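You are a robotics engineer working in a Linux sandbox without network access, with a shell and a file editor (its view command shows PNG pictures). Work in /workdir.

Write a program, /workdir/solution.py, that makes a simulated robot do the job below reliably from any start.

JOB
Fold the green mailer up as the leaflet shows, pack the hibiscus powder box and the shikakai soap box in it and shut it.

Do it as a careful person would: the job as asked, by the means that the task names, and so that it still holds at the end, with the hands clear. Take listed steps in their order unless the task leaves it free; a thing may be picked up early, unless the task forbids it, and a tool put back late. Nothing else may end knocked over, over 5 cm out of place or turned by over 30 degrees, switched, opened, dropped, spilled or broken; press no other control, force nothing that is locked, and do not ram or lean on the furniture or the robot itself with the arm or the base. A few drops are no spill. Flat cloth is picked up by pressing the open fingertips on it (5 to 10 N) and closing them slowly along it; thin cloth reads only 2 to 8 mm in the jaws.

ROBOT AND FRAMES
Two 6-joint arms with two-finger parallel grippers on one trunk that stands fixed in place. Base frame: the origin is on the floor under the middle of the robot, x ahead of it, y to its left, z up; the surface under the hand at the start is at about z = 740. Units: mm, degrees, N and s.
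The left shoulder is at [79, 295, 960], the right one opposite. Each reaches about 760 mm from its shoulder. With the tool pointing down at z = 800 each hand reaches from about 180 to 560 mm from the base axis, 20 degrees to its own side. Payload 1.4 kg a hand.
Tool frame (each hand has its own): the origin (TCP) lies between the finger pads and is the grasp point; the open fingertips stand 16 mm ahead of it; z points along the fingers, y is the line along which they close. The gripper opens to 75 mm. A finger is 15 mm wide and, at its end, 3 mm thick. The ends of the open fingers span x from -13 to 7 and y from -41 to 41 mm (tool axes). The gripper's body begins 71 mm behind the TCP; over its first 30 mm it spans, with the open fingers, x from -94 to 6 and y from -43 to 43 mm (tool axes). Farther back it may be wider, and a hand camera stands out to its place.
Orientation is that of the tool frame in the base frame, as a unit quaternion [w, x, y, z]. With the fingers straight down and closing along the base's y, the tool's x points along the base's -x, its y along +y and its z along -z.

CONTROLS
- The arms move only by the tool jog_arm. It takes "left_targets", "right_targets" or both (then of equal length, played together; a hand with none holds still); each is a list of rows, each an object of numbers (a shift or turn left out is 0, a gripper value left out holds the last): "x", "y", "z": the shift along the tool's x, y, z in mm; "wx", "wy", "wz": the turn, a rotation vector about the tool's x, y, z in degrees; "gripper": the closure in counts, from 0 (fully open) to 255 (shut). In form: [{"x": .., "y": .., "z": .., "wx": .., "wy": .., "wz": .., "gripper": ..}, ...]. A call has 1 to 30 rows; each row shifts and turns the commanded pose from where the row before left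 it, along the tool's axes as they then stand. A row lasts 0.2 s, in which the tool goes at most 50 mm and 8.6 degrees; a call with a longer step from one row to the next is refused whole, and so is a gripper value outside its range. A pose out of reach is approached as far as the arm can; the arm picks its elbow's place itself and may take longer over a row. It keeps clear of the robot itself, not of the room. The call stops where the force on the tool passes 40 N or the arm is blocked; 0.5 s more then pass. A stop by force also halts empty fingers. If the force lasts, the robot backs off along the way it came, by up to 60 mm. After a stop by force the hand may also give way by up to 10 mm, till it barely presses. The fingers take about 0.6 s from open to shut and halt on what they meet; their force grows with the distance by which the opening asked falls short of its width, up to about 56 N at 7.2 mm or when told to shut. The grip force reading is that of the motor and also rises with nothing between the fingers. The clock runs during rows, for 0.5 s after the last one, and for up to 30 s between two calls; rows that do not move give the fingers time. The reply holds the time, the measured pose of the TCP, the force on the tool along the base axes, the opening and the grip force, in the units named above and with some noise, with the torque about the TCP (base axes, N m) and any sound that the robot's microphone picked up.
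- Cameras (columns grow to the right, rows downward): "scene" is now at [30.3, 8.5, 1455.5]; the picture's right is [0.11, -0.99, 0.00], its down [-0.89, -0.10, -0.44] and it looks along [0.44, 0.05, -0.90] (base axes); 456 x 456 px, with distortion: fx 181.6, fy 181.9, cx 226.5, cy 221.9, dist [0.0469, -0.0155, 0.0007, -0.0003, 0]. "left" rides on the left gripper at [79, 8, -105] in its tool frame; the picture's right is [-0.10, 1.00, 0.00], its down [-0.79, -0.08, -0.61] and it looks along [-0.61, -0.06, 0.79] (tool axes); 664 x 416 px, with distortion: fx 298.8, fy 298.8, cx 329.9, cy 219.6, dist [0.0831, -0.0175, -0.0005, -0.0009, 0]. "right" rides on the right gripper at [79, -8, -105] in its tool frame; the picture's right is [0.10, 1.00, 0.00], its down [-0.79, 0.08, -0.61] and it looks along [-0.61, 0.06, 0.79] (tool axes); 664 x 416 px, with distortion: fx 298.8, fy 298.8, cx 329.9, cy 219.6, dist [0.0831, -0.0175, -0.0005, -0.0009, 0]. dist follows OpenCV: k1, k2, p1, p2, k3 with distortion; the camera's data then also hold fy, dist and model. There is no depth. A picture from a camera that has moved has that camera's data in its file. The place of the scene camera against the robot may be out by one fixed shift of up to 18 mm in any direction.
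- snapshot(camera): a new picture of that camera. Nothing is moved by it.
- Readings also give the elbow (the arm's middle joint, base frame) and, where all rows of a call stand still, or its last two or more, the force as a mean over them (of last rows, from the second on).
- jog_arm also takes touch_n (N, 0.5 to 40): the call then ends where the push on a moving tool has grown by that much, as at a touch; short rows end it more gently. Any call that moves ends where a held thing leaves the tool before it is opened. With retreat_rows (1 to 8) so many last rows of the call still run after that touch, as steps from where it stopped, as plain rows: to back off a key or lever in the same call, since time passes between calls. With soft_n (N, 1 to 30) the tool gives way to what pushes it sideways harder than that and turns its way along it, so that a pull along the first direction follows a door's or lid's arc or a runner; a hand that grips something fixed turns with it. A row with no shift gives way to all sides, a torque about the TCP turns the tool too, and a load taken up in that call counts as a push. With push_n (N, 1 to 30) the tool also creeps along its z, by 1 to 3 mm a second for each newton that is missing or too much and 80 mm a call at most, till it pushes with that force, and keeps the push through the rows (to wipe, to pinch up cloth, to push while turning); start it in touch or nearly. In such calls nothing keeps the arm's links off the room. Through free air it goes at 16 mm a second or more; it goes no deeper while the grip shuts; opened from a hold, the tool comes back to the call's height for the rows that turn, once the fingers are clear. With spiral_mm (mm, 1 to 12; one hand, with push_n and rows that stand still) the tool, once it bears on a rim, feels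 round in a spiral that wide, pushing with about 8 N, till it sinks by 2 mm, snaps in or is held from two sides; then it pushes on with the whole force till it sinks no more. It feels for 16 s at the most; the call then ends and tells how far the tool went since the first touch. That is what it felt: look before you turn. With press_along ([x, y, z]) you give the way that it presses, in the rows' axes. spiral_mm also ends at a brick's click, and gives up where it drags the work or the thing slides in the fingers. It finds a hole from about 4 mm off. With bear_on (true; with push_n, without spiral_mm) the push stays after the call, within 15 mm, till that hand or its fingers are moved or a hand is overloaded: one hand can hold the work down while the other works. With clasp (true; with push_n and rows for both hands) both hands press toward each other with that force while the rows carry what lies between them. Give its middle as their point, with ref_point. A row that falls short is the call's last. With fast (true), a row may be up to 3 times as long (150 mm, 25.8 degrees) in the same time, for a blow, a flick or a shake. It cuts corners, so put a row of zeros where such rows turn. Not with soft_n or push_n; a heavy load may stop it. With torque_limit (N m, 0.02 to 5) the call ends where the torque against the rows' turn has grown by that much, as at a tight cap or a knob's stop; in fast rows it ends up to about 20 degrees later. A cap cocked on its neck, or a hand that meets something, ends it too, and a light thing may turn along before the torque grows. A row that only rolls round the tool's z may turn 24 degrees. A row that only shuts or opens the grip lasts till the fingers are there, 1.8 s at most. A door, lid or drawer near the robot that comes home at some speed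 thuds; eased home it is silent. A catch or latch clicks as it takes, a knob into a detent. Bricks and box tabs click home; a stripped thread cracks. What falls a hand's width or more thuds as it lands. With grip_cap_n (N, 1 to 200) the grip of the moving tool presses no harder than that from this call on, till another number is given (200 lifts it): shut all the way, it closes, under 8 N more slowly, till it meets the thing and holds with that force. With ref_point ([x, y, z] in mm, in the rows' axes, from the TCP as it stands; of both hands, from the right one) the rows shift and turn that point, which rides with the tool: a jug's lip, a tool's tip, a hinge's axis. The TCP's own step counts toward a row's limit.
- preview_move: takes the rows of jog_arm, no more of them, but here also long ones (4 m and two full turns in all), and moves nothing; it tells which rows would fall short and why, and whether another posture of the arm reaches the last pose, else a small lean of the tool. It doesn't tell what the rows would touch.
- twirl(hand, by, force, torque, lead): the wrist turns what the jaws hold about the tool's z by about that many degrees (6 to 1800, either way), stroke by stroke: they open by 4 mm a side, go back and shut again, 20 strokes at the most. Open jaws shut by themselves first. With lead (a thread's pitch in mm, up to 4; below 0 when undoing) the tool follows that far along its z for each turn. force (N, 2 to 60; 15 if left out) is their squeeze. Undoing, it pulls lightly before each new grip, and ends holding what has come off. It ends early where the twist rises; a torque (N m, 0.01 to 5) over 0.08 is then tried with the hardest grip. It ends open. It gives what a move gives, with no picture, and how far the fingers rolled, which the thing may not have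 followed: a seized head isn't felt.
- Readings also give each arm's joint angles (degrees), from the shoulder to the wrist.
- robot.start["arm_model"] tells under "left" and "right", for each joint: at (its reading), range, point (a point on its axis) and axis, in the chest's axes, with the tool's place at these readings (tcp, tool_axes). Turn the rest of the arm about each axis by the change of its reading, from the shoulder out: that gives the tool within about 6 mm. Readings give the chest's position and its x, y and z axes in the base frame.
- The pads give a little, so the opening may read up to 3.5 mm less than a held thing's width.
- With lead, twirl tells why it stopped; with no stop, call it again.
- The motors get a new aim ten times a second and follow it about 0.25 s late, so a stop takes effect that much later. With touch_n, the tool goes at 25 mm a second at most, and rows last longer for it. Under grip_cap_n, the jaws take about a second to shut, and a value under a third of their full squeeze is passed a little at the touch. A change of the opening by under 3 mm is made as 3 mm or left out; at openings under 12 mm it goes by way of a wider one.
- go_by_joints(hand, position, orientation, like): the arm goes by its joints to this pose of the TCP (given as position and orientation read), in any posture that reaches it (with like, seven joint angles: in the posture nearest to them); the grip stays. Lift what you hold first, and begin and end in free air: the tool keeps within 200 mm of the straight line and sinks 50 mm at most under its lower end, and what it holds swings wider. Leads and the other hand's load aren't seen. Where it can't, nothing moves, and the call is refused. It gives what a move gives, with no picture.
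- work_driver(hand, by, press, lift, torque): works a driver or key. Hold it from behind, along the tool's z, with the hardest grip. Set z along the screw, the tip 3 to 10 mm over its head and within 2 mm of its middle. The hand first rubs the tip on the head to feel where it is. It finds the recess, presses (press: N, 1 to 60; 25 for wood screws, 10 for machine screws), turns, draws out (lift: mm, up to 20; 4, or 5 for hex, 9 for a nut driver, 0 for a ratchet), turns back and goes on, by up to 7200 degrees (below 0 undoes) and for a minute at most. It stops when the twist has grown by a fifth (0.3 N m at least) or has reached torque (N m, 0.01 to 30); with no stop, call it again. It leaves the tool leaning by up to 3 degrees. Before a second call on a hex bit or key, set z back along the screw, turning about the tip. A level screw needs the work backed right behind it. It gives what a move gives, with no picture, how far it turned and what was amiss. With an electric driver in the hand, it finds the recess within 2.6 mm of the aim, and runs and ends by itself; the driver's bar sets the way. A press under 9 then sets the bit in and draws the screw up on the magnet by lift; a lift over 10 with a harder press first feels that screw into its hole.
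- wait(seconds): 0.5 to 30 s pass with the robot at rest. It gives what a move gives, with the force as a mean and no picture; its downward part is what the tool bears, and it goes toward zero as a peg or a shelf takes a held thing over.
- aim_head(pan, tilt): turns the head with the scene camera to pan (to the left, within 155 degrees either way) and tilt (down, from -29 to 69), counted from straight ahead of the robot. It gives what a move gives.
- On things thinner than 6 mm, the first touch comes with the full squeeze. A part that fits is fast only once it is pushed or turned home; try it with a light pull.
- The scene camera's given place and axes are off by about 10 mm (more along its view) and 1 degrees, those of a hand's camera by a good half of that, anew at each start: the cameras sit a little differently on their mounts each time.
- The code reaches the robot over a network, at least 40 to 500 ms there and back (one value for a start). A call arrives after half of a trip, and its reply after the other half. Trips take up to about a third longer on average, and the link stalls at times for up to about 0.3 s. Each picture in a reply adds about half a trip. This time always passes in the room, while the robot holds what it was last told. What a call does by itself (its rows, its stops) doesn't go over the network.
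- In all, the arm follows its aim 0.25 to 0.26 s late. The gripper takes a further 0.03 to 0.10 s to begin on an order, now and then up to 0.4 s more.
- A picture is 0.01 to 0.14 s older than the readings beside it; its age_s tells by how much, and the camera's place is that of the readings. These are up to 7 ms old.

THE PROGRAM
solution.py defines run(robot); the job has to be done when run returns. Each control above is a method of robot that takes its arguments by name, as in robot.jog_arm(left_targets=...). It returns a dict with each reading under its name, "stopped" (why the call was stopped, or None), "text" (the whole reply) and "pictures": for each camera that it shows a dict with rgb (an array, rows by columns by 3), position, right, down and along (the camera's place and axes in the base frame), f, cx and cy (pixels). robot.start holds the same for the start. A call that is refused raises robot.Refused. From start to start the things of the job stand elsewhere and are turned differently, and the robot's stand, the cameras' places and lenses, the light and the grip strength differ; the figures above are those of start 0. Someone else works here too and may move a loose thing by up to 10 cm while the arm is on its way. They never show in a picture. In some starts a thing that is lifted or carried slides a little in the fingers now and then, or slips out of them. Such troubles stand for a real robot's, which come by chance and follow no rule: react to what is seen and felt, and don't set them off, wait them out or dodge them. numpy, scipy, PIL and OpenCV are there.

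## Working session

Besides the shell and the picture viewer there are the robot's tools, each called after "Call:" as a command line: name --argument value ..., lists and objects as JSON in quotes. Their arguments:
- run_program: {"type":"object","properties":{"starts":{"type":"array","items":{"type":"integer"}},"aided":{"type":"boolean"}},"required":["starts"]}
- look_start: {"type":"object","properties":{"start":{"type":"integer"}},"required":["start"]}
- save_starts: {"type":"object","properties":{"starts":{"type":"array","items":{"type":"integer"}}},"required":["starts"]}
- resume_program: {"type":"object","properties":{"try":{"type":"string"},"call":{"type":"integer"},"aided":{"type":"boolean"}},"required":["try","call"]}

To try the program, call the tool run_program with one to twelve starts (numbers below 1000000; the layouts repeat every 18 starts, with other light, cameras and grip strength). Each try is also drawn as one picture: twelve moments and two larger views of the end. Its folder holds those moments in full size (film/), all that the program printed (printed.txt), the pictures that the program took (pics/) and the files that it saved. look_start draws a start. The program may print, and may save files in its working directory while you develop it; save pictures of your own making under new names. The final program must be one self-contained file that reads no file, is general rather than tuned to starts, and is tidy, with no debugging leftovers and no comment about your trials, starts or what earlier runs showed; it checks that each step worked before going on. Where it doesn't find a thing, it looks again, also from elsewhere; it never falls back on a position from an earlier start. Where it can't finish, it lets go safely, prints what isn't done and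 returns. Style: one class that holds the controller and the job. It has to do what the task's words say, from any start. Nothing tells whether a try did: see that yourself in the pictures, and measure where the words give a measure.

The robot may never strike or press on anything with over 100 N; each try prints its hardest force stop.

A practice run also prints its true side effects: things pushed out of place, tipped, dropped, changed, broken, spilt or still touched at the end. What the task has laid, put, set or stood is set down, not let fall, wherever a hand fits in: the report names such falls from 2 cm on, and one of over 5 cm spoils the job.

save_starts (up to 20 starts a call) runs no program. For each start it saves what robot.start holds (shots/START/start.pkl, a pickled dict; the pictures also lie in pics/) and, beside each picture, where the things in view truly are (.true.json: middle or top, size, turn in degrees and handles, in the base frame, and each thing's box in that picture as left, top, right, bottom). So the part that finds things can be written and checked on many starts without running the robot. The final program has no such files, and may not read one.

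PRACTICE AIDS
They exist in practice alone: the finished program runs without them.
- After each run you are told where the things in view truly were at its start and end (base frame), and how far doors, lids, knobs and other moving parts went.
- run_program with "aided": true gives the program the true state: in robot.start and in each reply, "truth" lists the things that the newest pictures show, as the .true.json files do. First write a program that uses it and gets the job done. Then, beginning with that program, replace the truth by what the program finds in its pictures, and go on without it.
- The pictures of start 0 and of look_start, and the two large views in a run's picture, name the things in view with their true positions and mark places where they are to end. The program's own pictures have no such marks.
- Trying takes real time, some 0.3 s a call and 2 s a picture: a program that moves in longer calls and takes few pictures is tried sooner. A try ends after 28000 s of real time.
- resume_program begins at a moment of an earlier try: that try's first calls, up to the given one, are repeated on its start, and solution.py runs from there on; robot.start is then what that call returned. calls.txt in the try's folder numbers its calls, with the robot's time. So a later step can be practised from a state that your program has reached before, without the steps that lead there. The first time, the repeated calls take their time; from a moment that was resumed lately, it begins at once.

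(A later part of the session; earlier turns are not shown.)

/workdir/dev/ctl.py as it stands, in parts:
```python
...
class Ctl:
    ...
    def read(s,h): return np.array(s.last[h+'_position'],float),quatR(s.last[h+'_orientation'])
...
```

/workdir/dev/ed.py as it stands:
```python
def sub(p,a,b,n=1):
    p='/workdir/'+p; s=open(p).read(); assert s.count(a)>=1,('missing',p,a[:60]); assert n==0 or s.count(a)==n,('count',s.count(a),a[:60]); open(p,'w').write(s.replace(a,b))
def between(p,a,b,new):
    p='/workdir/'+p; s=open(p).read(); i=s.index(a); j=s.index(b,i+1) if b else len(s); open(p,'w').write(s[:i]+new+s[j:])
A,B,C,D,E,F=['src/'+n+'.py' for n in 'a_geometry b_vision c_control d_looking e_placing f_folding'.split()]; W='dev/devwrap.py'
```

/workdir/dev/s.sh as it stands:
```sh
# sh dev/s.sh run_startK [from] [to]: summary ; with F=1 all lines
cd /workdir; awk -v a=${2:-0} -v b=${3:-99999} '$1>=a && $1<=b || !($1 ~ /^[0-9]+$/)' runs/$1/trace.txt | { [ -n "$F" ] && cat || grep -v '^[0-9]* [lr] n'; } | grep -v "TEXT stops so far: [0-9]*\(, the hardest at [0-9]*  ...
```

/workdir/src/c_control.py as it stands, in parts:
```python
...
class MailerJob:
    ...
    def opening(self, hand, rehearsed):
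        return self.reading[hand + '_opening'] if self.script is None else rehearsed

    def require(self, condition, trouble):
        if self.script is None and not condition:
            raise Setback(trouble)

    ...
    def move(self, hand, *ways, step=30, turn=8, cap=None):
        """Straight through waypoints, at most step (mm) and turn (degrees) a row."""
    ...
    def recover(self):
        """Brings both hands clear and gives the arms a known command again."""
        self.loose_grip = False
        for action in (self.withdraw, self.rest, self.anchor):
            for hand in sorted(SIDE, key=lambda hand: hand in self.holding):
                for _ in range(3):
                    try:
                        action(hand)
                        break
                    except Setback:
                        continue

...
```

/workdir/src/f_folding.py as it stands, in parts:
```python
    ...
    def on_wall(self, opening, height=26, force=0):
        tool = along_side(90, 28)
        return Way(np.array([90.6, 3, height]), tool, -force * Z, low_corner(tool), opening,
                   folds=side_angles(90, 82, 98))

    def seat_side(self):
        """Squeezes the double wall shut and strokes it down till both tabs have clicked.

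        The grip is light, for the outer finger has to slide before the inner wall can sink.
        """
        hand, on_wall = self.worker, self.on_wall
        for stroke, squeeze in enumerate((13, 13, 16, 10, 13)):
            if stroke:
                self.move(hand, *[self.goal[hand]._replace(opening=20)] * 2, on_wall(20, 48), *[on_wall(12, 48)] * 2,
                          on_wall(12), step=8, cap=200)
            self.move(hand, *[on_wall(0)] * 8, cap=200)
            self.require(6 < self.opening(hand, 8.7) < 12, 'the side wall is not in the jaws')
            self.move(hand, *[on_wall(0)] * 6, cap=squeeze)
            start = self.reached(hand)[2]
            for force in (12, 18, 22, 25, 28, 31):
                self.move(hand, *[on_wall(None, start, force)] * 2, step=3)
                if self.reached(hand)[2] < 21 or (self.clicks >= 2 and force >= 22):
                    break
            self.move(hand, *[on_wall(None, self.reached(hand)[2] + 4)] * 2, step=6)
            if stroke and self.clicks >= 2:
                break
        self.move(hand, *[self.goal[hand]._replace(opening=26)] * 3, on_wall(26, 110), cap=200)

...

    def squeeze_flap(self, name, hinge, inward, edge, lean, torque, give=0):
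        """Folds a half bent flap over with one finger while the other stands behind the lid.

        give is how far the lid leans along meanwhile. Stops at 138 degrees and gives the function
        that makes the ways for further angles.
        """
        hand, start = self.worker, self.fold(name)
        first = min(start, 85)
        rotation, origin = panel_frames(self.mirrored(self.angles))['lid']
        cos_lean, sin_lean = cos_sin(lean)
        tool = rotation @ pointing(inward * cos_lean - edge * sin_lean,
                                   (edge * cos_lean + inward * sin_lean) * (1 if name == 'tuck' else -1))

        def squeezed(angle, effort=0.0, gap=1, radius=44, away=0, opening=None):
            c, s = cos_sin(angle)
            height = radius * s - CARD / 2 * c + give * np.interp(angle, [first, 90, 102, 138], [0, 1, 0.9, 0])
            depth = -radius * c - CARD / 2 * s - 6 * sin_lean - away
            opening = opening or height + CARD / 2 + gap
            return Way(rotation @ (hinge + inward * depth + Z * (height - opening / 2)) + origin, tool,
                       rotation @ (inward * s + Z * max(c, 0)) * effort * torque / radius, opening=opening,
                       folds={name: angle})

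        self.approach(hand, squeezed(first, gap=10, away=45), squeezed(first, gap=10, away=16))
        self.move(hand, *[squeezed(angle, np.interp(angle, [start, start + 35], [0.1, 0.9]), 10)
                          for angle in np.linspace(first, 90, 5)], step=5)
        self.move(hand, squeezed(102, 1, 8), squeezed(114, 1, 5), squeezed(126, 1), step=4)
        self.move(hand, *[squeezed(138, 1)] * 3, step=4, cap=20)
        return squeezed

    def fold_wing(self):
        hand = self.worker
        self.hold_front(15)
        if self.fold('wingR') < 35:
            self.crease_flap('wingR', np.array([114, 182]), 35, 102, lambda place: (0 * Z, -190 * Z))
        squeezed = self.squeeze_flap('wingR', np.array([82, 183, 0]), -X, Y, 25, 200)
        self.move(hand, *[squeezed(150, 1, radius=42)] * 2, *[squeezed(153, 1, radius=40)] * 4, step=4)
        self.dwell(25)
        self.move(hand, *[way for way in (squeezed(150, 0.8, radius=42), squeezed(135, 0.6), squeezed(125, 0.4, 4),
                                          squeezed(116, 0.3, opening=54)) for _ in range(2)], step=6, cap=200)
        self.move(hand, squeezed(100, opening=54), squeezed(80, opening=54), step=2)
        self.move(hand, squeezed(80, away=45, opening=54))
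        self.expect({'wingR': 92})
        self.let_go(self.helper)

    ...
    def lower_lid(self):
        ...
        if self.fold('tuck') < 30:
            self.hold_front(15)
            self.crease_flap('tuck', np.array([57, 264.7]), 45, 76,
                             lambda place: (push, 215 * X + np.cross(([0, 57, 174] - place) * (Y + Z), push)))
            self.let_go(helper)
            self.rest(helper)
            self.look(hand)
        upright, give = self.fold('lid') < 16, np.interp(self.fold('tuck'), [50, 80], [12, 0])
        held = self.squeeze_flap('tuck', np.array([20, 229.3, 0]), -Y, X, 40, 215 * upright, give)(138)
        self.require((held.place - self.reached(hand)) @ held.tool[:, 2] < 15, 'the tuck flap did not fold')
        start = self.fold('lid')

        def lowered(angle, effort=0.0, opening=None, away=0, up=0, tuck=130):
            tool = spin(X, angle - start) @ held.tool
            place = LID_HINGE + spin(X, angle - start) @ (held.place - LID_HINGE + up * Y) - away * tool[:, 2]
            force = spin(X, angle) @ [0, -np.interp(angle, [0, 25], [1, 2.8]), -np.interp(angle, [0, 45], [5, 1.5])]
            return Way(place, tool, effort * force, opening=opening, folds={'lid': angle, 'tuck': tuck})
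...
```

```bash
cd /workdir && grep -n "wing" src/a_geometry.py; for d in runs/096_*; do echo $d; awk '/squeeze_flap wingR/{f=1;n=0} f&&/ n[0-9]+ g(86|60|53|66|94),/{print "   ",$2,$4,$5,$7,$9,$10,$11,$12} /hold_front|LOOK/{f=0}' $d/trace.txt | paste - - - - - | sed 's/g[0-9]*,[0-9]*,12[0-9]//g; s/  */ /g; s/\t/|/g' | cut -c1-230; done
```

```text
282:                ('wing', 'lid', 82, [(82, 122), (90, 124), (101, 128.5), (112.5, 137), (125, 151),
runs/096_start101
 r e-8,-3,5 op54.7/0 wR=99 | r e-7,-4,6 op38.9/1 wR=131 | r e-4,-4,7 op33.2/0 wR=140 | r e-7,-6,6 op54.1/0 lid=-2 wR=119 | r e-2,-2,2 op53.9/0 wR=93 
 l e-9,-6,6 op54.4/0 wR=97 | l e-6,-3,7 op38.6/1 wR=129 | l e-4,-4,7 op32.8/1 wR=138 | l e-4,-4,8 op54.4/0 lid=-2 wR=117 | l e1,1,4 op54.4/0 wR=92 
runs/096_start113
 r e-6,-1,8 op54.1/0 wR=98 | r e-6,-3,8 op39.3/1 wR=131 | r e-4,-3,8 op33.3/1 wR=140 | r e-4,-3,2 op54.1/0 wR=121 | r e-2,1,-0 op54.1/0 wR=93 
 l e-9,-4,7 op54.7/0 wR=100 | l e-8,-2,8 op38.9/0 wR=132 | l e-6,-2,8 op33.2/0 wR=141 | l e-8,-6,-2 op53.9/0 wR=118 | l e-2,2,-4 op53.7/0 wR=93 
runs/096_start115
 r e-7,-4,7 op54.0/0 wR=99 | r e-5,-3,7 op39.2/0 wR=130 | r e-4,-2,7 op32.8/0 wR=141 | r e-5,-6,0 op54.6/1 lid=-1 wR=117 | r e-1,-0,-1 op54.6/0 wR=93 
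 l e-8,-4,4 op54.0/0 wR=100 | l e-7,-2,7 op39.2/1 wR=132 | l e-6,-1,7 op32.8/0 wR=143 | l e-7,-4,-0 op54.3/0 lid=-2 wR=120 | l e-1,1,-5 op54.3/0 wR=94 
runs/096_start30
runs/096_start33
 r e-7,-2,6 op56.3/0 wR=98 | r e-6,-2,6 op38.6/1 wR=131 | r e-5,-2,6 op32.8/0 wR=141 | r e-3,-2,-0 op54.5/1 wR=119 | r e-2,2,-1 op54.5/0 wR=93 
 l e-6,-2,5 op54.5/0 wR=98 | l e-4,-3,6 op38.6/0 wR=130 | l e-2,-3,6 op32.8/0 wR=139 | l e-5,-7,-0 op54.5/0 wR=119 | l e0,0,0 op54.2/0 wR=93 
runs/096_start34
 r e-6,-1,7 op54.0/0 wR=97 | r e-4,-2,6 op38.8/0 wR=129 | r e-4,-1,5 op33.4/0 wR=141 | r e-2,1,-1 op54.0/1 lid=-2 wR=120 | r e-0,3,-3 op54.0/0 wR=92 
 l e-9,-5,5 op53.6/0 wR=101 | l e-5,-3,7 op38.8/1 wR=130 | l e-5,-3,7 op33.1/0 wR=141 | l e-7,-8,1 op54.3/0 lid=-2 wR=111 | l e-2,0,-1 op54.3/0 wR=93 
runs/096_start35
 r e-9,-4,8 op53.5/0 wR=100 lid=0 | r e-8,-3,10 op38.8/0 wR=131 | r e-5,-3,10 op33.0/1 wR=140 | r e-8,-6,4 op54.5/1 wR=118 lid=-2 | r e-1,0,1 op54.5/0 wR=93 
 l e-9,-4,6 op54.0/0 wR=103 | l e-0,-2,6 op50.8/59 wR=114 | l e5,-3,6 op50.8/18 wR=116 | l e-7,-5,6 op54.0/0 wR=108 | l e-19,-7,6 op55.0/6 wR=94 
 l e-6,-1,5 op56.0/0 wR=101 | l e-11,-4,8 op39.2/0 wR=136 | l e-7,-3,9 op33.5/0 wR=145 | l e-8,-6,7 op54.2/0 lid=-4 wR=112 | l e-21,-8,6 op53.8/56 lid=-2 wR=100 
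runs/096_start54
 r e-8,-5,5 op54.8/0 wR=100 | r e-6,-5,5 op38.9/0 wR=131 | r e-5,-5,5 op33.3/1 wR=141 | r e-5,-6,1 op53.9/0 lid=-2 wR=120 | r e-1,-2,-3 op53.9/0 back=90 wR=93 
 l e-12,-2,7 op54.8/0 wR=105 | l e-11,-2,7 op38.9/0 wR=135 | l e-8,-1,7 op33.1/1 wR=143 | l e-10,-6,3 op53.9/0 lid=-2 wR=116 | l e-5,1,1 op53.9/0 wR=94 
runs/096_start56
 r e-9,-2,4 op53.9/0 wR=102 | r e-8,-2,7 op39.2/0 wR=133 | r e-5,-2,7 op33.2/1 wR=141 | r e-6,-4,2 op54.1/0 wR=121 | r e-0,3,-1 op54.1/0 wR=93 
 l e-7,-4,4 op53.9/0 wR=99 | l e-6,-2,6 op39.2/0 wR=132 | l e-4,-1,5 op33.7/0 wR=141 | l e-6,-7,-4 op54.3/0 wR=118 | l e-0,0,-4 op54.3/0 lid=-2 wR=94 
runs/096_start64
 r e-7,-5,8 op56.4/0 wR=99 | r e-4,-3,10 op38.5/0 wR=130 | r e-4,-3,9 op31.9/0 wR=142 | r e-5,-5,3 op54.4/0 wR=118 lid=-2 | r e-0,-0,-1 op54.4/0 wR=94 
 l e-7,-6,6 op53.7/1 wR=98 | l e-5,-5,6 op38.9/0 wR=130 | l e-5,-5,5 op31.9/0 wR=142 | l e-5,-8,-2 op54.8/1 lid=-2 wR=117 | l e0,-0,-3 op54.6/0 wR=93 
runs/096_start75
 r e-6,-4,6 op53.6/1 wR=97 | r e-4,-3,6 op38.8/0 wR=128 | r e-4,-4,5 op32.9/1 wR=140 | r e-3,-3,0 op53.8/0 wR=119 | r e-1,-0,-1 op53.8/0 wR=92 
 l e-6,-3,4 op53.6/0 wR=98 | l e-5,-3,6 op38.8/0 wR=131 | l e-3,-3,6 op33.1/0 wR=140 | l e-3,-2,2 op53.8/0 wR=121 | l e1,1,-4 op53.8/0 wR=93 
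runs/096_start98
 r e-3,-6,3 op53.8/0 wR=96 | r e-3,-4,3 op39.0/0 wR=130 | r e-2,-5,1 op33.0/0 wR=140 | r e-3,-3,-2 op54.5/0 wR=120 | r e-1,-1,-4 op54.5/0 wR=93 
 l e-8,-6,4 op53.8/0 wR=100 | l e-6,-3,7 op39.0/0 wR=131 | l e-5,-4,6 op33.0/0 wR=141 | l e-4,-6,-0 op53.8/1 lid=-2 wR=118 | l e0,0,-4 op53.8/0 wR=93 
```

```bash
cd /workdir && sed -n 262,300p src/a_geometry.py; F=1 W=170 sh dev/s.sh 096_start35 758 933 | grep -v " fly " | grep -v "^[0-9]* [lr] n1 " | cut -c1-150
```

```text
        return half + mirrored(half)

    ear = [(89.9, 60), (138.5, 60.5), (142.3, 64), (142.3, 102), (117, 115.8), (89.9, 117.8)]
    panels = {
        'base': (None, (0, 0), (1, 0), whole([(93.3, -56.5), (93.3, 56.5)])),
        'front': ('base', (0, -56.5), (-1, 0), whole(
            [(4, -109.6), (8, -112.5), (10.5, -119.5), (89.9, -119.5), (89.9, -56.5)])),
        'back': ('base', (0, 56.5), (1, 0), whole([(89.9, 56.5), (89.9, 119.6)])),
        'lid': ('back', (0, 119.6), (1, 0), whole([(82, 119.6), (82, 229.3)])),
        'tuck': ('lid', (0, 229.3), (1, 0), whole(
            [(77.5, 229.3), (77.5, 265), (76, 273), (71.5, 279.2), (65.3, 283.5), (58, 285.3)]))}
    for side, sign in (('R', 1), ('L', -1)):
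        for name, parent, x, outline in (
                ('outer', 'base', 93.3, [(93.3, -58), (156.2, -58), (156.2, 58), (93.3, 58)]),
                ('top', 'outer' + side, 156.2,
                 [(156.2, -53.5), (163.1, -53.5), (163.1, 53.5), (156.2, 53.5)]),
                ('inner', 'top' + side, 163.1,
                 [(163.1, -53.5), (225.3, -50.6), (225.3, 50.6), (163.1, 53.5)]),
                ('back ear', 'back', 89.9, ear),
                ('front ear', 'front', 89.9, [(x, -y) for x, y in ear[::-1]]),
                ('wing', 'lid', 82, [(82, 122), (90, 124), (101, 128.5), (112.5, 137), (125, 151),
                                     (136, 168), (136, 204), (82, 222.7)])):
            panels[name + side] = (parent, (sign * x, 0), (0, -sign),
                                   outline if sign > 0 else mirrored(outline))
    return {name: Panel(parent, np.array([*hinge, 0.0]), np.array([*axis, 0.0]), np.array(outline))
            for name, (parent, hinge, axis, outline) in panels.items()}


PANELS = mailer_panels()
FOLDS = list(PANELS)[1:]
FINE_GRID = np.mgrid[-221:222:17, -114:283:17, 0:1].reshape(3, -1).T
COARSE_GRID = np.mgrid[-224:225:32, -116:283:33, 0:1].reshape(3, -1).T


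def panel_frames(angles):
    """Rotation and origin that take each panel from the flat blank into the mailer's frame."""
    frames = {'base': (np.eye(3), Z * CARD / 2)}
    for name in FOLDS:
        panel, angle = PANELS[name], angles.get(name, 0)
758 TEXT stopped in row 12 (left hand): the held thing left the tool; the commanded pose is now the measured one
758 SETBACK stopped in row 12 (left hand): the held thing left the tool; the commanded pose is now the measured one
758 r n12 g-42,-57,114 e3,-5,-4 F1,1,-1 op30.2/0 mv74.4,-9.7,8.3 lid=-1 wR=109  stopped in row 12 (left hand): the held thing left the tool; the comma
758 > recover
783 > recover
793 TEXT stopped in row 12 (left hand): the held thing left the tool; the commanded pose is now the measured one
793 SETBACK stopped in row 12 (left hand): the held thing left the tool; the commanded pose is now the measured one
793 > recover
807 LOOK 0.76 11s 622,-66,328 mv3.8,4.2,-0.0 f=91 b=89 oR=85/90 tR=82 iR=98 beR=90 feR=90 wR=94/92 [L] wL=102
807 SAVE the lid is not shut t2173 real1584
808 COURSE 622,-66,328 -> 440,-40,292 cost 0 togo 251
808 > carry
810 r n7 g-28,-55,110 e1,0,2 F-1,-3,-0 op32.0/0 mv-3.8,4.2,0.0   
812 r n2 g-28,-56,76 e0,2,5 F3,6,0 op32.0/0 mv-3.8,4.2,0.0   
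816 r n5 g-28,-56,36 e2,1,5 F-2,-4,2 op32.0/0 mv-3.8,4.2,0.0   
817 r n4 g-28,-57,36 e2,1,5 F0,3,2 op2.5/60 mv-3.5,5.6,0.0 iR=98  
818 r n18 g-28,-57,36 e4,6,6 F-1,4,0 op2.5/60 mv-1.7,9.1,0.0   
819 r n9 g-28,-57,114 e3,0,-3 F-0,-2,-1 op29.5/0 mv-1.7,9.1,0.0   
824 LOOK 0.87 5s 466,-59,300 mv-4.2,3.4,0.2 f=89 b=89 oR=91 tR=82 iR=98 beR=90 feR=90 wR=94/92 oL=89 tL=82 iL=98 beL=90 feL=90 wL=102
824 COURSE 466,-59,300 -> 440,-40,292 cost 0 togo 17
824 > carry
826 l n14 g-28,-58,110 e-1,-1,-3 F2,1,-1 op32.0/0 mv-4.2,3.4,0.2   
828 l n2 g-28,-57,76 e1,-1,4 F5,1,0 op32.0/0 mv-4.2,3.4,0.2   
832 l n5 g-28,-57,36 e1,1,2 F-0,0,1 op32.0/0 mv-4.2,3.4,0.2   
833 l n4 g-28,-57,36 e1,1,2 F-0,2,0 op2.5/60 mv-3.8,2.1,0.2   
834 l n4 g-28,-57,36 e3,1,2 F3,1,1 op2.2/60 mv-0.9,0.4,-0.5   
835 l n9 g-28,-57,114 e-3,1,-7 F2,0,-2 op30.2/0 mv-0.9,0.4,-0.5   
839 LOOK 0.71 4s 442,-42,292 mv-3.7,-0.5,-0.4 f=89 b=89 [R] wR=92 oL=89 tL=82 iL=98 beL=90 feL=90 wL=102
839 PREP lid is not shu 442,-42,292 -1 left leeway 14 36s
839 SAVE prepared t2244 real1620
840 > hold_front
841 r n18 g-42,-59,110 e-1,-2,-1 F-0,1,0 op32.0/0 mv3.7,-0.5,0.4   
843 r n2 g-42,-58,76 e-3,1,1 F0,-1,2 op32.0/0 mv3.7,-0.5,0.4   
847 r n5 g-42,-57,36 e1,-1,2 F-1,-2,1 op32.0/0 mv3.7,-0.5,0.4   
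848 r n4 g-42,-57,36 e1,-2,1 F-0,-1,1 op2.2/60 mv3.7,-0.5,0.4   
849 r n12 g-42,-57,37 e-0,-2,-2 F-0,-2,16 op2.2/60 mv3.7,-0.5,0.4   
853 LOOK 0.82 5s 443,-42,293 mv4.0,-1.8,0.7 f=89 b=89 oR=89 tR=82 iR=98 beR=90 feR=90 wR=92 oL=87/90 tL=82 iL=98 beL=90 feL=90 wL=101
853 > crease_flap tuck
854 l n19 g101,59,253 e1,-1,0 F-0,-1,0 op36.0/0 mv4.0,-1.8,0.7   
859 l n4 g57,59,210 e1,-1,2 F1,-1,-0 op36.0/0 mv4.0,-1.8,0.7   
860 l n4 g57,59,210 e1,-1,2 F1,-0,-0 op2.0/60 mv4.0,-1.8,0.7   
861 l n21 g57,24,183 e2,1,0 F5,-1,4 op2.0/60 mv4.0,-1.8,0.7 lid=-1 tuck=78  
863 l n13 g91,12,226 e-1,1,1 F-2,2,-1 op36.0/0 mv4.0,-1.8,0.7 tuck=44  
867 LOOK 0.80 6s 440,-45,292 mv5.6,2.3,0.1 f=90 b=89 tuck=40/44 oR=85/90 tR=82 iR=98 beR=90 feR=90 wR=95/92 [L] wL=103
868 r n11 g-42,-57,115 e3,-2,-4 F-1,3,-1 op30.2/0 mv5.6,2.3,-0.9   
873 LOOK 0.86 3s 440,-44,292 mv4.3,1.8,-0.5 f=91/89 b=89 tuck=43 oR=89 tR=82 iR=98 beR=90 feR=90 wR=94 [L] wL=102
873 > squeeze_flap tuck
874 l n9 g20,53,256 e1,3,-4 F-1,2,1 op40.0/0 mv4.3,1.8,-0.5   
880 l n18 g20,38,180 e6,-7,-6 F3,-3,5 op67.0/1 mv4.7,0.9,-0.5 b=91 lid=14 tuck=74  
881 l n7 g20,41,154 e3,-13,1 F-3,2,6 op42.2/1 mv4.3,1.8,-0.5 lid=6 tuck=115 iR=99  
882 l n4 g20,46,146 e2,-17,5 F5,-4,6 op34.8/14 mv4.8,8.5,1.5 lid=14  
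883 l n2 g20,46,146 e2,-18,5 F3,-2,5 op34.5/13 mv4.8,8.5,1.5   
884 l n2 g20,36,145 e2,-19,3 F2,-1,11 op34.0/10 mv4.8,8.5,1.5 lid=20  
885 l n3 g20,27,142 e2,-20,-1 F-2,-1,7 op33.5/8 mv4.4,9.4,1.5 lid=28  
886 l n3 g20,18,138 e2,-17,-5 F-2,-1,3 op33.2/6 mv2.3,11.8,2.5 lid=35  
887 l n3 g20,10,133 e2,-16,-9 F-1,-1,5 op33.0/5 mv2.0,12.7,2.5 lid=42  
888 l n3 g20,3,127 e1,-16,-11 F3,-1,3 op33.0/4 mv2.9,13.1,2.5 lid=48  
889 TEXT stopped in row 1 (left hand): the held thing left the tool; the commanded pose is now the measured one
889 SETBACK stopped in row 1 (left hand): the held thing left the tool; the commanded pose is now the measured one
890 l n3 g20,-4,120 e0,-14,-9 F-2,0,1 op32.5/2 mv1.6,13.7,2.5 lid=52  
890 l n3 g20,-4,120 e0,-14,-9 F-2,0,1 op32.5/2 mv1.6,13.7,2.5   
891 l n3 g20,-10,113 e1,-12,-10 F-1,-1,3 op32.8/3 mv1.6,13.7,2.5 lid=58  
892 l n3 g20,-15,105 e2,-11,-12 F3,-1,3 op32.8/3 mv2.5,14.1,2.5 lid=64 tuck=113  
893 l n3 g20,-19,96 e3,-9,-11 F-1,-0,3 op32.8/2 mv2.1,15.0,2.5 lid=69  
894 l n3 g20,-23,87 e3,-4,-5 F1,0,4 op32.5/1 mv2.3,17.2,3.5 lid=71  
895 r n16 g-45,13,150 e-2,-3,0 F0,-1,-0 op0.0/42 mv2.3,17.2,3.5   
896 r n2 g-45,-6,108 e-1,-2,-4 F-1,0,1 op0.0/42 mv2.3,17.2,3.5   
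900 r n7 g-45,-12,95 e-0,-2,1 F-0,1,3 op0.0/42 mv2.3,17.2,3.5 tuck=111  
901 l n22 g55,-46,137 e1,-1,-4 F-2,0,-2 op41.2/0 mv0.4,21.8,5.5 tuck=102  
902 r n13 g-45,-18,64 e0,3,21 F-3,-1,16 op0.0/42 mv0.8,20.9,5.5 lid=78 tuck=99  
903 r n5 g-45,-15,82 e-1,-1,3 F1,-1,12 op0.0/43 mv0.8,20.9,5.5   
906 r n36 g-46,-16,99 e2,0,-0 F1,-2,-1 op0.0/42 mv0.4,21.8,5.5 wL=95  
907 r n3 g-44,-16,159 e-0,2,-0 F1,-3,-1 op0.0/42 mv0.4,21.8,5.5   
911 LOOK 0.84 4s 459,-38,287 mv2.3,1.6,-0.3 f=92/89 b=91 lid=78 tuck=89/99 oR=91 tR=82 iR=98 beR=90 feR=90 wR=94 [L] wL=102
912 PREP lid is not shu 459,-38,287 1 right leeway 14 1s
912 SAVE prepared t2425 real1718
914 l n12 g-45,-4,139 e-5,-2,-3 F-1,-1,-1 op0.0/33 mv-2.3,1.6,0.3   
916 l n2 g-45,-13,94 e-3,-1,-1 F0,-1,1 op0.0/33 mv-2.3,1.6,0.3   
920 l n18 g-45,-18,64 e-1,-0,18 F-6,-2,16 op0.0/32 mv-2.3,1.6,0.3   
921 l n10 g-46,-18,80 e-1,-2,2 F-3,-1,15 op0.0/34 mv-2.3,1.6,0.3   
924 l n42 g-55,-26,79 e-2,1,-7 F-1,-1,0 op0.0/33 mv-10.0,-3.3,0.3 wR=135 lid=91 tuck=88  
925 l n2 g-57,-25,133 e0,0,-5 F0,-1,-1 op0.0/32 mv-10.0,-3.3,0.3   
929 LOOK 0.85 3s 454,-35,287 mv-5.7,1.1,-0.2 f=91 b=90 lid=90 tuck=89 [R] wR=94/135 [L] wL=102
929 > recover
933 END real1753
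```

```bash
cd /workdir && cat > /tmp/e2.py <<'E'
exec(open('/workdir/dev/ed.py').read())
sub(F,"def squeeze_flap(self, name, hinge, inward, edge, lean, torque, give=0):","def squeeze_flap(self, name, hinge, inward, edge, lean, torque, lever, give=0):")
sub(F,"""        give is how far the lid leans along meanwhile. Stops at 138 degrees and gives the function
        that makes the ways for further angles.
""","""        The finger works at a lever from the hinge; give is how far the lid leans along meanwhile.
        Stops at 138 degrees and gives the function that makes the ways for further angles.
""")
sub(F,"gap=1, radius=44, away=0","gap=1, radius=lever, away=0")
sub(F,"""squeezed(126, 1), step=4)
        self.move(hand, *[squeezed(138, 1)] * 3, step=4, cap=20)""","""squeezed(126, 1), step=4, cap=20)
        self.move(hand, *[squeezed(138, 1)] * 3, step=4)""")
sub(F,"-X, Y, 25, 200)","-X, Y, 25, 200, 39)")
sub(F,"-Y, X, 40, 215 * upright, give)(138)","-Y, X, 40, 215 * upright, 44, give)(138)")
sub(F,"""squeezed(116, 0.3, opening=54)) for _ in range(2)], step=6, cap=200)
        self.move(hand, squeezed(100, opening=54), squeezed(80, opening=54), step=2)
        self.move(hand, squeezed(80, away=45, opening=54))
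""","""squeezed(116, 0.3, opening=50)) for _ in range(2)], step=6, cap=200)
        self.move(hand, *[squeezed(116, 0.3, opening=opening) for opening in (56, 62, 68)])
        self.move(hand, squeezed(100, opening=68), squeezed(80, opening=68), step=2)
        self.move(hand, squeezed(80, away=45, opening=68))
""")
E
python3 /tmp/e2.py; for s in 101:505:545 64:380:415 75:430:460 98:555:590; do IFS=: read a b c <<< "$s"; echo == $a; F=1 W=170 sh dev/s.sh 096_start$a $b $c | grep -v " fly " | awk '/roll_side|LOOK/{f=1} f' | grep -v "^[0-9]* [lr] n1 " | tail -14| cut -c1-170; done
```

```text
== 101
520 l n6 g207,-5,22 e-0,1,5 F-1,-0,1 op2.0/59 mv1.5,4.0,0.3 tR=4 iR=18  
521 l n22 g91,-5,118 e-3,1,-1 F7,-4,-1 op2.0/58 mv0.5,4.1,0.3 beR=89 oR=86 iR=15  
523 l n12 g181,-5,81 e-0,-0,1 F-2,-1,-2 op2.0/58 mv1.5,4.0,0.3 beR=85 oR=41 tR=-3 iR=8  
524 l n6 g202,-5,101 e-0,1,-0 F-1,2,-1 op29.9/0 mv1.5,4.0,0.3 iR=10  
528 LOOK 0.88 8s 406,-178,263 mv1.8,3.1,0.0 f=88 b=87 [R] oL=38/41 iL=13/10 beL=84 feL=91
528 > roll_side
529 l n13 g216,3,102 e-1,4,0 F-0,0,1 op20.1/0 mv1.8,3.1,0.0   
530 l n2 g191,3,62 e2,-1,-2 F1,1,2 op20.1/0 mv1.8,3.1,0.0   
534 l n23 g48,3,63 e-7,-1,-1 F-0,1,4 op75.0/0 mv1.8,3.1,0.0 beR=90 oR=90 tR=58 iR=42  
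535 l n15 g65,3,27 e-0,1,2 F-1,1,3 op30.3/1 mv1.8,3.1,0.0 tR=99 iR=50  
535 > seat_side
536 l n8 g91,3,26 e-3,2,5 F3,-2,3 op13.9/46 mv0.9,4.2,0.0 tR=74 iR=97  
536 SETBACK the side wall is not in the jaws
536 > recover
== 64
394 r n2 g122,127,102 e2,1,3 F-0,0,1 op0.0/38 mv-2.2,-13.2,1.4   
395 r n14 g122,54,120 e7,3,-1 F1,3,-0 op0.0/38 mv-2.2,-13.2,1.4 lift4,4 f=92 beR=88 b=92 wR=5  
396 r n13 g122,97,113 e3,0,3 F0,-2,1 op0.0/38 mv-2.2,-13.2,1.4 f=89 b=84 wR=1  
397 r n3 g168,108,130 e2,-2,-3 F-0,3,-2 op0.0/38 mv-2.2,-13.2,1.4   
401 LOOK 0.92 9s 442,17,-91 mv-1.3,-14.0,0.8 f=89 b=85 oR=37 iR=13/11 beR=86 feR=98 beL=87 feL=99
401 > roll_side
402 r n13 g218,3,99 e3,1,4 F-1,-1,1 op19.9/0 mv-1.3,-14.0,0.8   
403 r n2 g193,3,59 e2,-0,4 F-0,-2,-3 op19.9/0 mv-1.3,-14.0,0.8   
407 r n22 g48,3,63 e2,-2,-6 F3,-2,2 op74.8/0 mv-1.3,-14.0,0.8 oR=91 tR=75 iR=33 beR=92  
408 r n15 g65,3,27 e1,1,3 F-0,-0,4 op30.1/1 mv-1.3,-14.0,0.8 feR=95 tR=94 iR=56  
408 > seat_side
409 r n8 g91,3,26 e-3,1,5 F4,-2,6 op13.9/45 mv-1.3,-13.0,0.8 feR=93 tR=73 iR=97  
409 SETBACK the side wall is not in the jaws
409 > recover
== 75
447 LOOK 0.89 7s 445,18,-90 mv-3.5,12.6,0.9 f=89 b=87 oR=36 iR=12 beR=85 feR=96 beL=88 feL=95
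447 > roll_side
448 r n15 g219,3,97 e-1,3,2 F-0,-1,0 op19.9/0 mv-3.5,12.6,0.9   
449 r n2 g194,3,57 e-1,3,3 F0,-0,0 op19.9/0 mv-3.5,12.6,0.9   
453 r n24 g48,3,63 e2,-5,-7 F3,-2,3 op74.9/0 mv-3.5,12.6,0.9 beR=90 oR=90 tR=76 iR=32  
454 r n15 g65,3,27 e1,-4,2 F-0,-0,3 op29.6/1 mv-3.5,12.6,0.9 oR=89 tR=98 feR=89 iR=53  
454 > seat_side
455 r n8 g91,3,26 e-4,-3,4 F3,-2,6 op13.7/49 mv-4.5,12.6,0.9 oR=90 tR=73 iR=98  
455 SETBACK the side wall is not in the jaws
455 > recover
== 98
568 r n2 g122,121,106 e1,-2,0 F1,1,1 op0.0/43 mv-3.1,-5.2,0.3   
569 r n13 g122,54,120 e5,4,-4 F0,2,-1 op0.0/43 mv-3.1,-6.2,0.3 lift3,3 b=92 f=92 wR=4  
570 r n13 g122,97,113 e1,2,0 F0,-3,2 op0.0/43 mv-3.1,-5.2,0.3 b=83 f=89 wR=1  
571 r n3 g168,108,130 e-1,1,-3 F-1,1,-2 op0.0/43 mv-3.1,-5.2,0.3   
575 LOOK 0.88 9s 428,59,-91 mv-1.9,-5.7,0.1 f=88 b=84 oR=37/39 iR=13/10 beR=86 feR=96 beL=87 feL=100
575 > roll_side
576 r n24 g218,3,99 e-0,2,1 F1,1,1 op20.0/0 mv-1.9,-5.7,0.1 iR=11  
577 r n2 g193,3,59 e1,1,1 F2,-1,2 op20.0/0 mv-1.9,-5.7,0.1   
581 r n23 g48,3,63 e1,-2,-6 F-1,2,2 op75.0/0 mv-1.9,-5.7,0.1 oR=90 beR=92 tR=70 iR=36  
582 r n15 g65,3,27 e1,-0,3 F-0,-1,4 op30.2/1 mv-1.9,-5.7,0.1 beR=93 tR=90 iR=58  
582 > seat_side
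583 r n8 g91,3,26 e-2,0,4 F5,-2,6 op12.8/45 mv-1.9,-5.7,1.1 beR=91 feR=93 tR=72 iR=101  
583 SETBACK the side wall is not in the jaws
583 > recover
```

```bash
cd /workdir && for s in 101:536:587 64:409:467 98:583:631; do IFS=: read a b c <<< "$s"; echo == $a; F=1 W=170 sh dev/s.sh 096_start$a $b $c | grep -v " fly " | grep -v "^[0-9]* [lr] n1 " | awk '/SETBACK/{f=1} f' | grep -v "g-42" | cut -c1-150 | head -24; done; echo; for d in runs/09[456]_*; do awk '/> seat_side/{getline; print $4,$5,$6,$7,$9,$10,$11,$12,$13}' $d/trace.txt; done | awk '{print $4}' | sort | uniq -c | tr '\n' ' '
```

```text
== 101
536 SETBACK the side wall is not in the jaws
536 > recover
546 LOOK 0.82 6s 405,-177,262 mv1.6,4.2,0.4 f=89 b=87 oR=91 tR=82 iR=98 beR=90 feR=90 oL=49/52 tL=53 iL=64 beL=84 feL=92/89
547 PREP left side is n 405,-177,262 -1 left leeway 14 2s
547 SAVE prepared t1324 real1063
548 > hold_front
559 LOOK 0.79 7s 407,-178,263 mv1.2,1.9,0.7 f=89 b=87 oR=85/90 tR=82 iR=98 beR=90 feR=90 oL=51 tL=53 iL=63 beL=84 feL=91/89
563 LOOK 0.81 8s 405,-179,262 mv2.5,4.0,0.4 f=89 b=87 oR=85/90 tR=82 iR=98 beR=90 feR=90 oL=50 tL=53 iL=64 beL=84 feL=90
563 > roll_side
564 l n10 g164,3,66 e-1,5,5 F0,1,1 op55.4/0 mv2.5,4.0,0.4   
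565 l n2 g139,3,26 e2,-1,-0 F2,-3,3 op55.4/0 mv2.5,4.0,0.4   
569 l n18 g95,3,49 e0,-4,-4 F9,-6,-1 op55.6/1 mv2.5,4.0,0.4 beR=90 oR=90  
570 l n21 g65,3,27 e3,-7,-11 F-1,-0,1 op29.8/0 mv2.5,4.0,0.4 oR=88 tR=74 iR=87  
570 > seat_side
571 l n8 g91,3,26 e2,-6,-9 F-1,1,-1 op8.3/58 mv1.7,5.2,0.4 oR=90 tR=67 iR=113  
572 l n6 g91,3,26 e2,-6,-9 F-2,1,-1 op8.8/14 mv1.7,5.2,0.4   
573 l n28 g91,3,17 e1,-9,-3 F-1,0,11 op8.8/14 mv1.7,5.2,0.4   
574 l n14 g91,3,18 e1,-7,-2 F1,-2,0 op9.0/14 mv1.7,5.2,0.4 tR=69 iR=111  
575 l n11 g91,3,26 e0,-3,7 F-1,-1,3 op12.1/2 mv1.7,5.2,0.4 iR=105  
576 l n8 g91,3,26 e2,-3,7 F1,-2,3 op8.3/58 mv1.7,5.2,0.4 iR=110  
577 l n6 g91,3,26 e1,-3,7 F2,-1,2 op9.0/15 mv1.7,5.2,0.4   
578 l n24 g91,3,33 e2,-5,-3 F1,-2,12 op9.0/15 mv1.7,5.2,0.4 tR=72  
579 l n13 g91,3,33 e3,-7,-5 F-0,-0,16 op9.2/16 mv1.7,5.2,0.4 tR=79 iR=102  
580 l n9 g91,3,33 e4,-10,-8 F-1,-0,21 op9.2/16 mv1.7,5.2,0.4 b=89 CLICK 
== 64
409 SETBACK the side wall is not in the jaws
409 > recover
419 LOOK 0.91 5s 444,16,-90 mv-1.7,-15.2,0.5 f=87 b=83 oR=51 tR=52 iR=57 beR=84/86 feR=97/89 beL=87 feL=98
420 PREP right side is  444,16,-90 1 right leeway 14 2s
420 SAVE prepared t1072 real860
421 > hold_front
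434 LOOK 0.91 5s 445,17,-91 mv0.5,-14.6,0.5 f=88 b=83 oR=51 tR=53 iR=55 beR=84/86 feR=96/89 beL=86 feL=99
434 > nudge_back
435 r n12 g168,104,135 e-0,1,4 F0,0,1 op0.0/39 mv0.5,-14.6,0.5   
436 r n2 g122,104,115 e-1,-1,4 F1,-2,2 op0.0/39 mv0.5,-14.6,0.5   
437 r n10 g122,54,120 e4,5,1 F1,2,-2 op0.0/39 mv0.5,-14.6,0.5 lift4,4 f=92 beR=88 b=92 wR=4  
438 r n13 g122,97,113 e-1,0,2 F-0,-2,1 op0.0/39 mv0.5,-14.6,0.5 f=89 beR=86 b=85 wR=2  
439 r n3 g168,108,130 e-0,-2,-2 F-1,4,-2 op0.0/39 mv0.5,-14.6,0.5   
443 LOOK 0.91 7s 445,16,-91 mv-1.1,-15.2,0.5 f=88 b=86 oR=50 tR=55/51 iR=53/56 beR=84 feR=94/89 beL=87 feL=100
443 > roll_side
444 r n17 g164,3,66 e-1,2,2 F-0,-0,1 op54.8/0 mv-1.1,-15.2,0.5   
445 r n2 g139,3,26 e1,1,1 F2,-2,3 op54.8/0 mv-1.1,-14.2,0.5   
449 r n16 g95,3,49 e-0,-4,-4 F4,-2,-1 op55.0/2 mv-1.1,-14.2,0.5 lift2,1 oR=90 tR=53 beR=90  
450 r n20 g65,3,27 e3,-5,-5 F-1,-1,2 op30.3/0 mv-1.1,-14.2,0.5 oR=88 tR=74 iR=83  
450 > seat_side
451 r n8 g91,3,26 e2,-3,-3 F-0,0,-0 op8.5/50 mv-1.1,-12.2,0.5 oR=90 tR=71 iR=109  
452 r n6 g91,3,26 e2,-3,-4 F-1,-1,0 op9.0/16 mv-1.1,-12.2,0.5   
453 r n21 g91,3,22 e2,-5,-2 F0,-2,13 op9.0/15 mv-1.1,-12.2,0.5   
454 r n11 g91,3,25 e3,-2,-2 F1,-2,-3 op9.0/16 mv-1.1,-12.2,0.5   
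== 98
583 SETBACK the side wall is not in the jaws
583 > recover
593 LOOK 0.89 4s 431,59,-91 mv-1.4,-8.7,-0.0 f=88 b=85 oR=91 tR=82/75 iR=98/104 beR=86/90 feR=96/90 beL=86 feL=98
594 PREP right side is  431,59,-91 1 right leeway 14 1s
594 SAVE prepared t1504 real1079
595 > hold_front
607 LOOK 0.87 7s 430,58,-91 mv-3.2,-6.2,0.2 f=89 b=85 oR=88/90 tR=82/75 iR=98/104 beR=86/90 feR=96/90 beL=85 feL=98
608 r n18 g91,3,110 e-1,-0,3 F1,-2,0 op26.0/0 mv-3.2,-6.2,0.2   
609 r n2 g91,3,80 e-1,0,4 F0,-1,1 op26.0/0 mv-3.2,-6.2,0.2   
612 r n5 g91,3,26 e-0,0,-1 F-0,-1,1 op26.0/0 mv-3.2,-6.2,0.2   
612 > seat_side
613 r n8 g91,3,26 e1,1,-1 F1,-0,1 op8.5/56 mv-3.2,-6.2,0.2   
614 r n6 g91,3,26 e1,0,-1 F0,-0,2 op9.0/14 mv-3.2,-6.2,0.2   
615 r n22 g91,3,25 e2,-1,-2 F-0,-1,13 op9.0/15 mv-3.2,-5.2,0.2   
616 r n11 g91,3,25 e4,-2,-4 F1,-3,18 op9.2/15 mv-3.2,-5.2,0.2 b=88 tR=80 iR=100 CLICK 
617 r n8 g91,3,25 e6,-4,-7 F-1,-1,20 op9.2/15 mv-3.2,-5.2,0.2   
618 r n19 g91,3,23 e2,1,0 F1,-2,2 op9.2/15 mv-3.2,-5.2,0.2   
619 r n11 g91,3,26 e1,1,-0 F-0,0,1 op12.2/0 mv-3.2,-5.2,0.2   
620 r n8 g91,3,26 e1,1,-0 F1,-0,2 op8.5/56 mv-3.2,-5.2,0.2   
621 r n6 g91,3,26 e1,1,-0 F1,1,1 op9.2/15 mv-3.2,-5.2,0.2   
622 r n21 g91,3,26 e2,-0,-2 F-0,-0,12 op9.2/15 mv-3.2,-5.2,0.2   
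623 r n11 g91,3,26 e3,-1,-4 F1,-0,18 op9.2/14 mv-3.2,-5.2,0.2   
624 r n8 g91,3,26 e5,-2,-6 F-0,-1,20 op9.2/15 mv-3.2,-5.2,0.2   
625 r n19 g91,3,23 e1,1,-0 F4,-4,3 op9.2/14 mv-3.2,-5.2,0.2   

      1 (left       1 op12.8/45       1 op13.7/49       1 op13.9/45       1 op13.9/46       1 op8.3/56       1 op8.3/57       3 op8.3/58       1 op8.4/50       2 op8.4/54       2 op8.4/55       1 op8.4/56       1 op8.4/57       1 op8.4/58       2 op8.5/50       2 op8.5/56       1 op8.5/59       1 op8.5/60       2 op8.6/56       1 op8.6/57       1 op8.6/58       1 op8.7/32       1 op8.8/33 
```

```bash
cd /workdir && cat > /tmp/e3.py <<'E'
exec(open('/workdir/dev/ed.py').read())
sub(F,"""            self.move(hand, *[on_wall(0)] * 8, cap=200)
            self.require(6 <""","""            for _ in range(3):
                self.move(hand, *[on_wall(0)] * 8, cap=200)
                if self.opening(hand, 8.7) < 12:
                    break
                self.move(hand, *[on_wall(self.opening(hand, 8.7) + 5, height) for height in (26, 26, 34)], step=4)
            self.require(6 <""")
E
python3 /tmp/e3.py; for s in 101:165:192 54:170:190 75:180:205 56:155:175; do IFS=: read a b c <<< "$s"; echo == $a; F=1 W=190 sh dev/s.sh 096_start$a $b $c | grep -v " fly " | awk '/> pry/{f=1} f' | cut -c1-170 | head -20; done
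```

```text
== 101
171 > pry wingR
172 r n13 g82,186,53 e1,4,1 F-3,0,0 op63.1/0 mv4.8,2.3,0.4   
174 r n2 g82,186,12 e-0,5,3 F5,1,0 op63.1/0 mv4.8,2.3,0.4   
175 r n1 g82,186,12 e-1,0,-1 F4,2,0 op63.1/0 mv4.8,2.3,0.4   
176 r n1 g82,186,12 e-1,-1,-1 F2,-0,0 op63.1/0 mv4.8,2.3,0.4   
177 r n1 g82,186,12 e1,-1,-0 F-2,-0,0 op63.1/0 mv4.8,2.3,0.4   
178 r n17 g82,186,3 e1,-4,-3 F-3,0,18 op62.9/0 mv4.8,2.3,0.4   
179 r n5 g82,186,3 e-0,-2,-3 F2,0,18 op52.0/16 mv4.8,2.3,0.4   
180 r n4 g82,186,3 e1,-3,-3 F3,2,18 op49.1/7 mv3.8,2.0,0.4   
181 r n7 g88,186,3 e-6,-2,-2 F-0,-1,18 op49.1/7 mv3.8,2.0,0.4 wR=14  
182 r n3 g88,186,3 e-8,-3,-2 F1,-0,18 op49.1/7 mv3.8,2.0,0.4 wR=24  
183 r n2 g88,186,3 e-9,-5,-3 F-0,-0,18 op49.1/7 mv3.8,2.0,0.4 wR=29  
185 TEXT stopped in row 2 (right hand): the arm was blocked (hand on something outside); the commanded pose is now the measured one
185 SETBACK stopped in row 2 (right hand): the arm was blocked (hand on something outside); the commanded pose is now the measured one
185 r n2 g88,186,3 e14,3,13 F-0,-1,-0 op75.0/0 mv5.4,3.6,-0.6 wR=10  stopped in row 2 (right hand): the arm was blocked (hand on something outside); the commanded pose is
185 > recover
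== 54
== 75
191 > pry wingR
192 r n12 g82,186,53 e-1,2,3 F-1,-2,0 op63.1/0 mv-7.6,10.6,-0.6   
194 r n2 g82,186,12 e-1,3,3 F-0,0,0 op63.1/0 mv-7.6,10.6,-0.6   
195 r n1 g82,186,12 e-0,-0,-1 F1,1,-0 op63.1/0 mv-7.6,10.6,-0.6   
196 r n1 g82,186,12 e-0,-0,-1 F-0,0,0 op63.1/0 mv-7.6,10.6,-0.6   
197 r n1 g82,186,12 e-0,-0,-1 F0,0,1 op63.1/0 mv-7.6,10.6,-0.6   
198 TEXT stopped in row 26 (right hand): the arm was blocked (hand on something outside); the commanded pose is now the measured one
198 SETBACK stopped in row 26 (right hand): the arm was blocked (hand on something outside); the commanded pose is now the measured one
198 r n26 g82,186,3 e-0,7,3 F1,-1,-0 op63.1/0 mv-7.6,10.6,-0.6   stopped in row 26 (right hand): the arm was blocked (hand on something outside); the commanded pose is no
198 > recover
== 56
163 > pry wingR
164 l n13 g82,186,53 e1,3,4 F-0,0,1 op63.1/0 mv5.7,-2.7,-0.1   
166 l n2 g82,186,12 e1,0,4 F1,-1,0 op63.1/0 mv5.7,-2.7,-0.1   
167 l n1 g82,186,12 e2,0,1 F0,-1,1 op63.1/0 mv5.7,-2.7,-0.1   
168 l n1 g82,186,12 e1,-0,-1 F0,-0,1 op63.1/0 mv5.7,-2.7,-0.1   
169 l n1 g82,186,12 e-1,0,0 F2,-2,1 op63.1/0 mv5.7,-2.7,-0.1   
170 l n23 g82,186,3 e3,-2,-4 F1,-1,20 op63.1/0 mv5.7,-2.7,-0.1   
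171 TEXT stopped in row 4 (left hand): the force on the tool passed its limit at 40 N (the readings are from after the stop); the commanded pose is now the measured one
171 SETBACK stopped in row 4 (left hand): the force on the tool passed its limit at 40 N (the readings are from after the stop); the commanded pose is now the measured on
171 l n5 g82,186,3 e3,9,5 F1,1,1 op53.7/0 mv6.9,-0.8,0.9   stopped in row 4 (left hand): the force on the tool passed its limit at 40 N (the readings are from after the s
171 > recover
```

```bash
cd /workdir && W=150 sh dev/s.sh 096_start98 293 510 | grep -E "LOOK|PREP|push_ear|SETBACK" | cut -c1-140; F=1 W=170 sh dev/s.sh 096_start64 570 582 | cut -c1-140
```

```text
293 LOOK 0.90 6s 322,-83,-105 mv2.7,-6.2,-0.4 f=87 b=86 beR=-9 feR=-9 beL=-9 feL=-8
307 LOOK 0.95 5s 442,79,-83 mv-2.6,-6.7,0.5 f=87 b=83 beR=-9 feR=-8 beL=-8 feL=-9
349 LOOK 0.96 10s 347,-20,-83 mv-3.6,-5.6,0.6 f=87 b=82 beR=-9 feR=-8 beL=-9 feL=-8
357 LOOK 0.95 5s 347,-19,-83 mv-2.9,-6.2,0.5 f=86 b=82 beR=-8 feR=-9 beL=-9 feL=-9
372 LOOK 0.90 5s 437,77,-83 mv-3.4,-8.0,0.0 f=87 b=81 beR=-8 feR=-8 beL=-8 feL=-9
372 PREP right ears are 437,77,-83 1 right leeway 14 18s
385 LOOK 0.94 6s 435,78,-83 mv-1.8,-4.2,0.1 f=89 b=81 beR=-8 feR=-9 beL=-9 feL=-9
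385 > push_ear back
395 > push_ear front
408 LOOK 0.94 8s 439,75,-84 mv-3.7,-7.4,0.5 f=87 b=72 beR=87 feR=96 beL=-8 feL=-9
451 LOOK 0.91 6s 347,-20,-83 mv-3.8,-6.7,0.1 f=87 b=72 beR=86 feR=96 beL=-8 feL=-8
459 LOOK 0.95 4s 345,-21,-83 mv-4.2,-5.0,0.2 f=87 b=72 beR=87 feR=96 beL=-8 feL=-8
474 LOOK 0.94 5s 402,-118,-104 mv-2.0,-7.1,0.1 f=86 b=73 beR=87 feR=97 beL=-9 feL=-8
474 PREP left ears are  402,-118,-104 -1 left leeway 14 18s
488 LOOK 0.90 8s 402,-119,-104 mv4.3,-5.1,-0.0 f=88 b=73 beR=89/87 feR=97 beL=-8 feL=-8
488 > push_ear back
497 > push_ear front
510 LOOK 0.93 5s 403,-120,-104 mv3.8,-5.6,-0.7 f=86 b=73 beR=87 feR=97 beL=86 feL=98
570 BOX hibi 562,319,-1 true 542,321,749,0,0
570 > pick left hibiscus powder box 562,319,-1
571 l n7 g-317,182,80 e3,-1,0 F-0,-1,0 op75.0/0 mv-3.7,-14.7,0.5   
573 l n2 g-317,187,36 e2,-1,0 F0,-0,1 op75.0/0 mv-3.7,-14.7,0.5   
574 l n1 g-317,187,36 e0,-1,-1 F-1,-2,-0 op75.0/0 mv-3.7,-14.7,0.5   
575 l n1 g-317,187,36 e-1,-1,-1 F1,-0,-0 op75.0/0 mv-3.7,-14.7,0.5   
576 l n1 g-317,187,36 e-0,1,-0 F0,-1,-0 op75.0/0 mv-3.7,-14.7,0.5   
577 l n3 g-317,187,11 e1,9,17 F0,2,5 op75.0/0 mv-3.7,-14.7,0.5   
578 l n1 g-317,187,11 e2,16,16 F-1,-2,10 op75.0/0 mv-3.7,-14.7,0.5   
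579 l n1 g-317,187,11 e2,16,15 F-1,-5,12 op74.8/0 mv-3.7,-14.7,0.5   
579 SETBACK the fingers came down on the hibiscus powder box
579 > recover
580 l n13 fly 530,320,806 e4 mv-3.7,-14.7,0.5   
581 l n12 fly 236,284,1032 e3 mv-3.7,-14.7,0.5   
```

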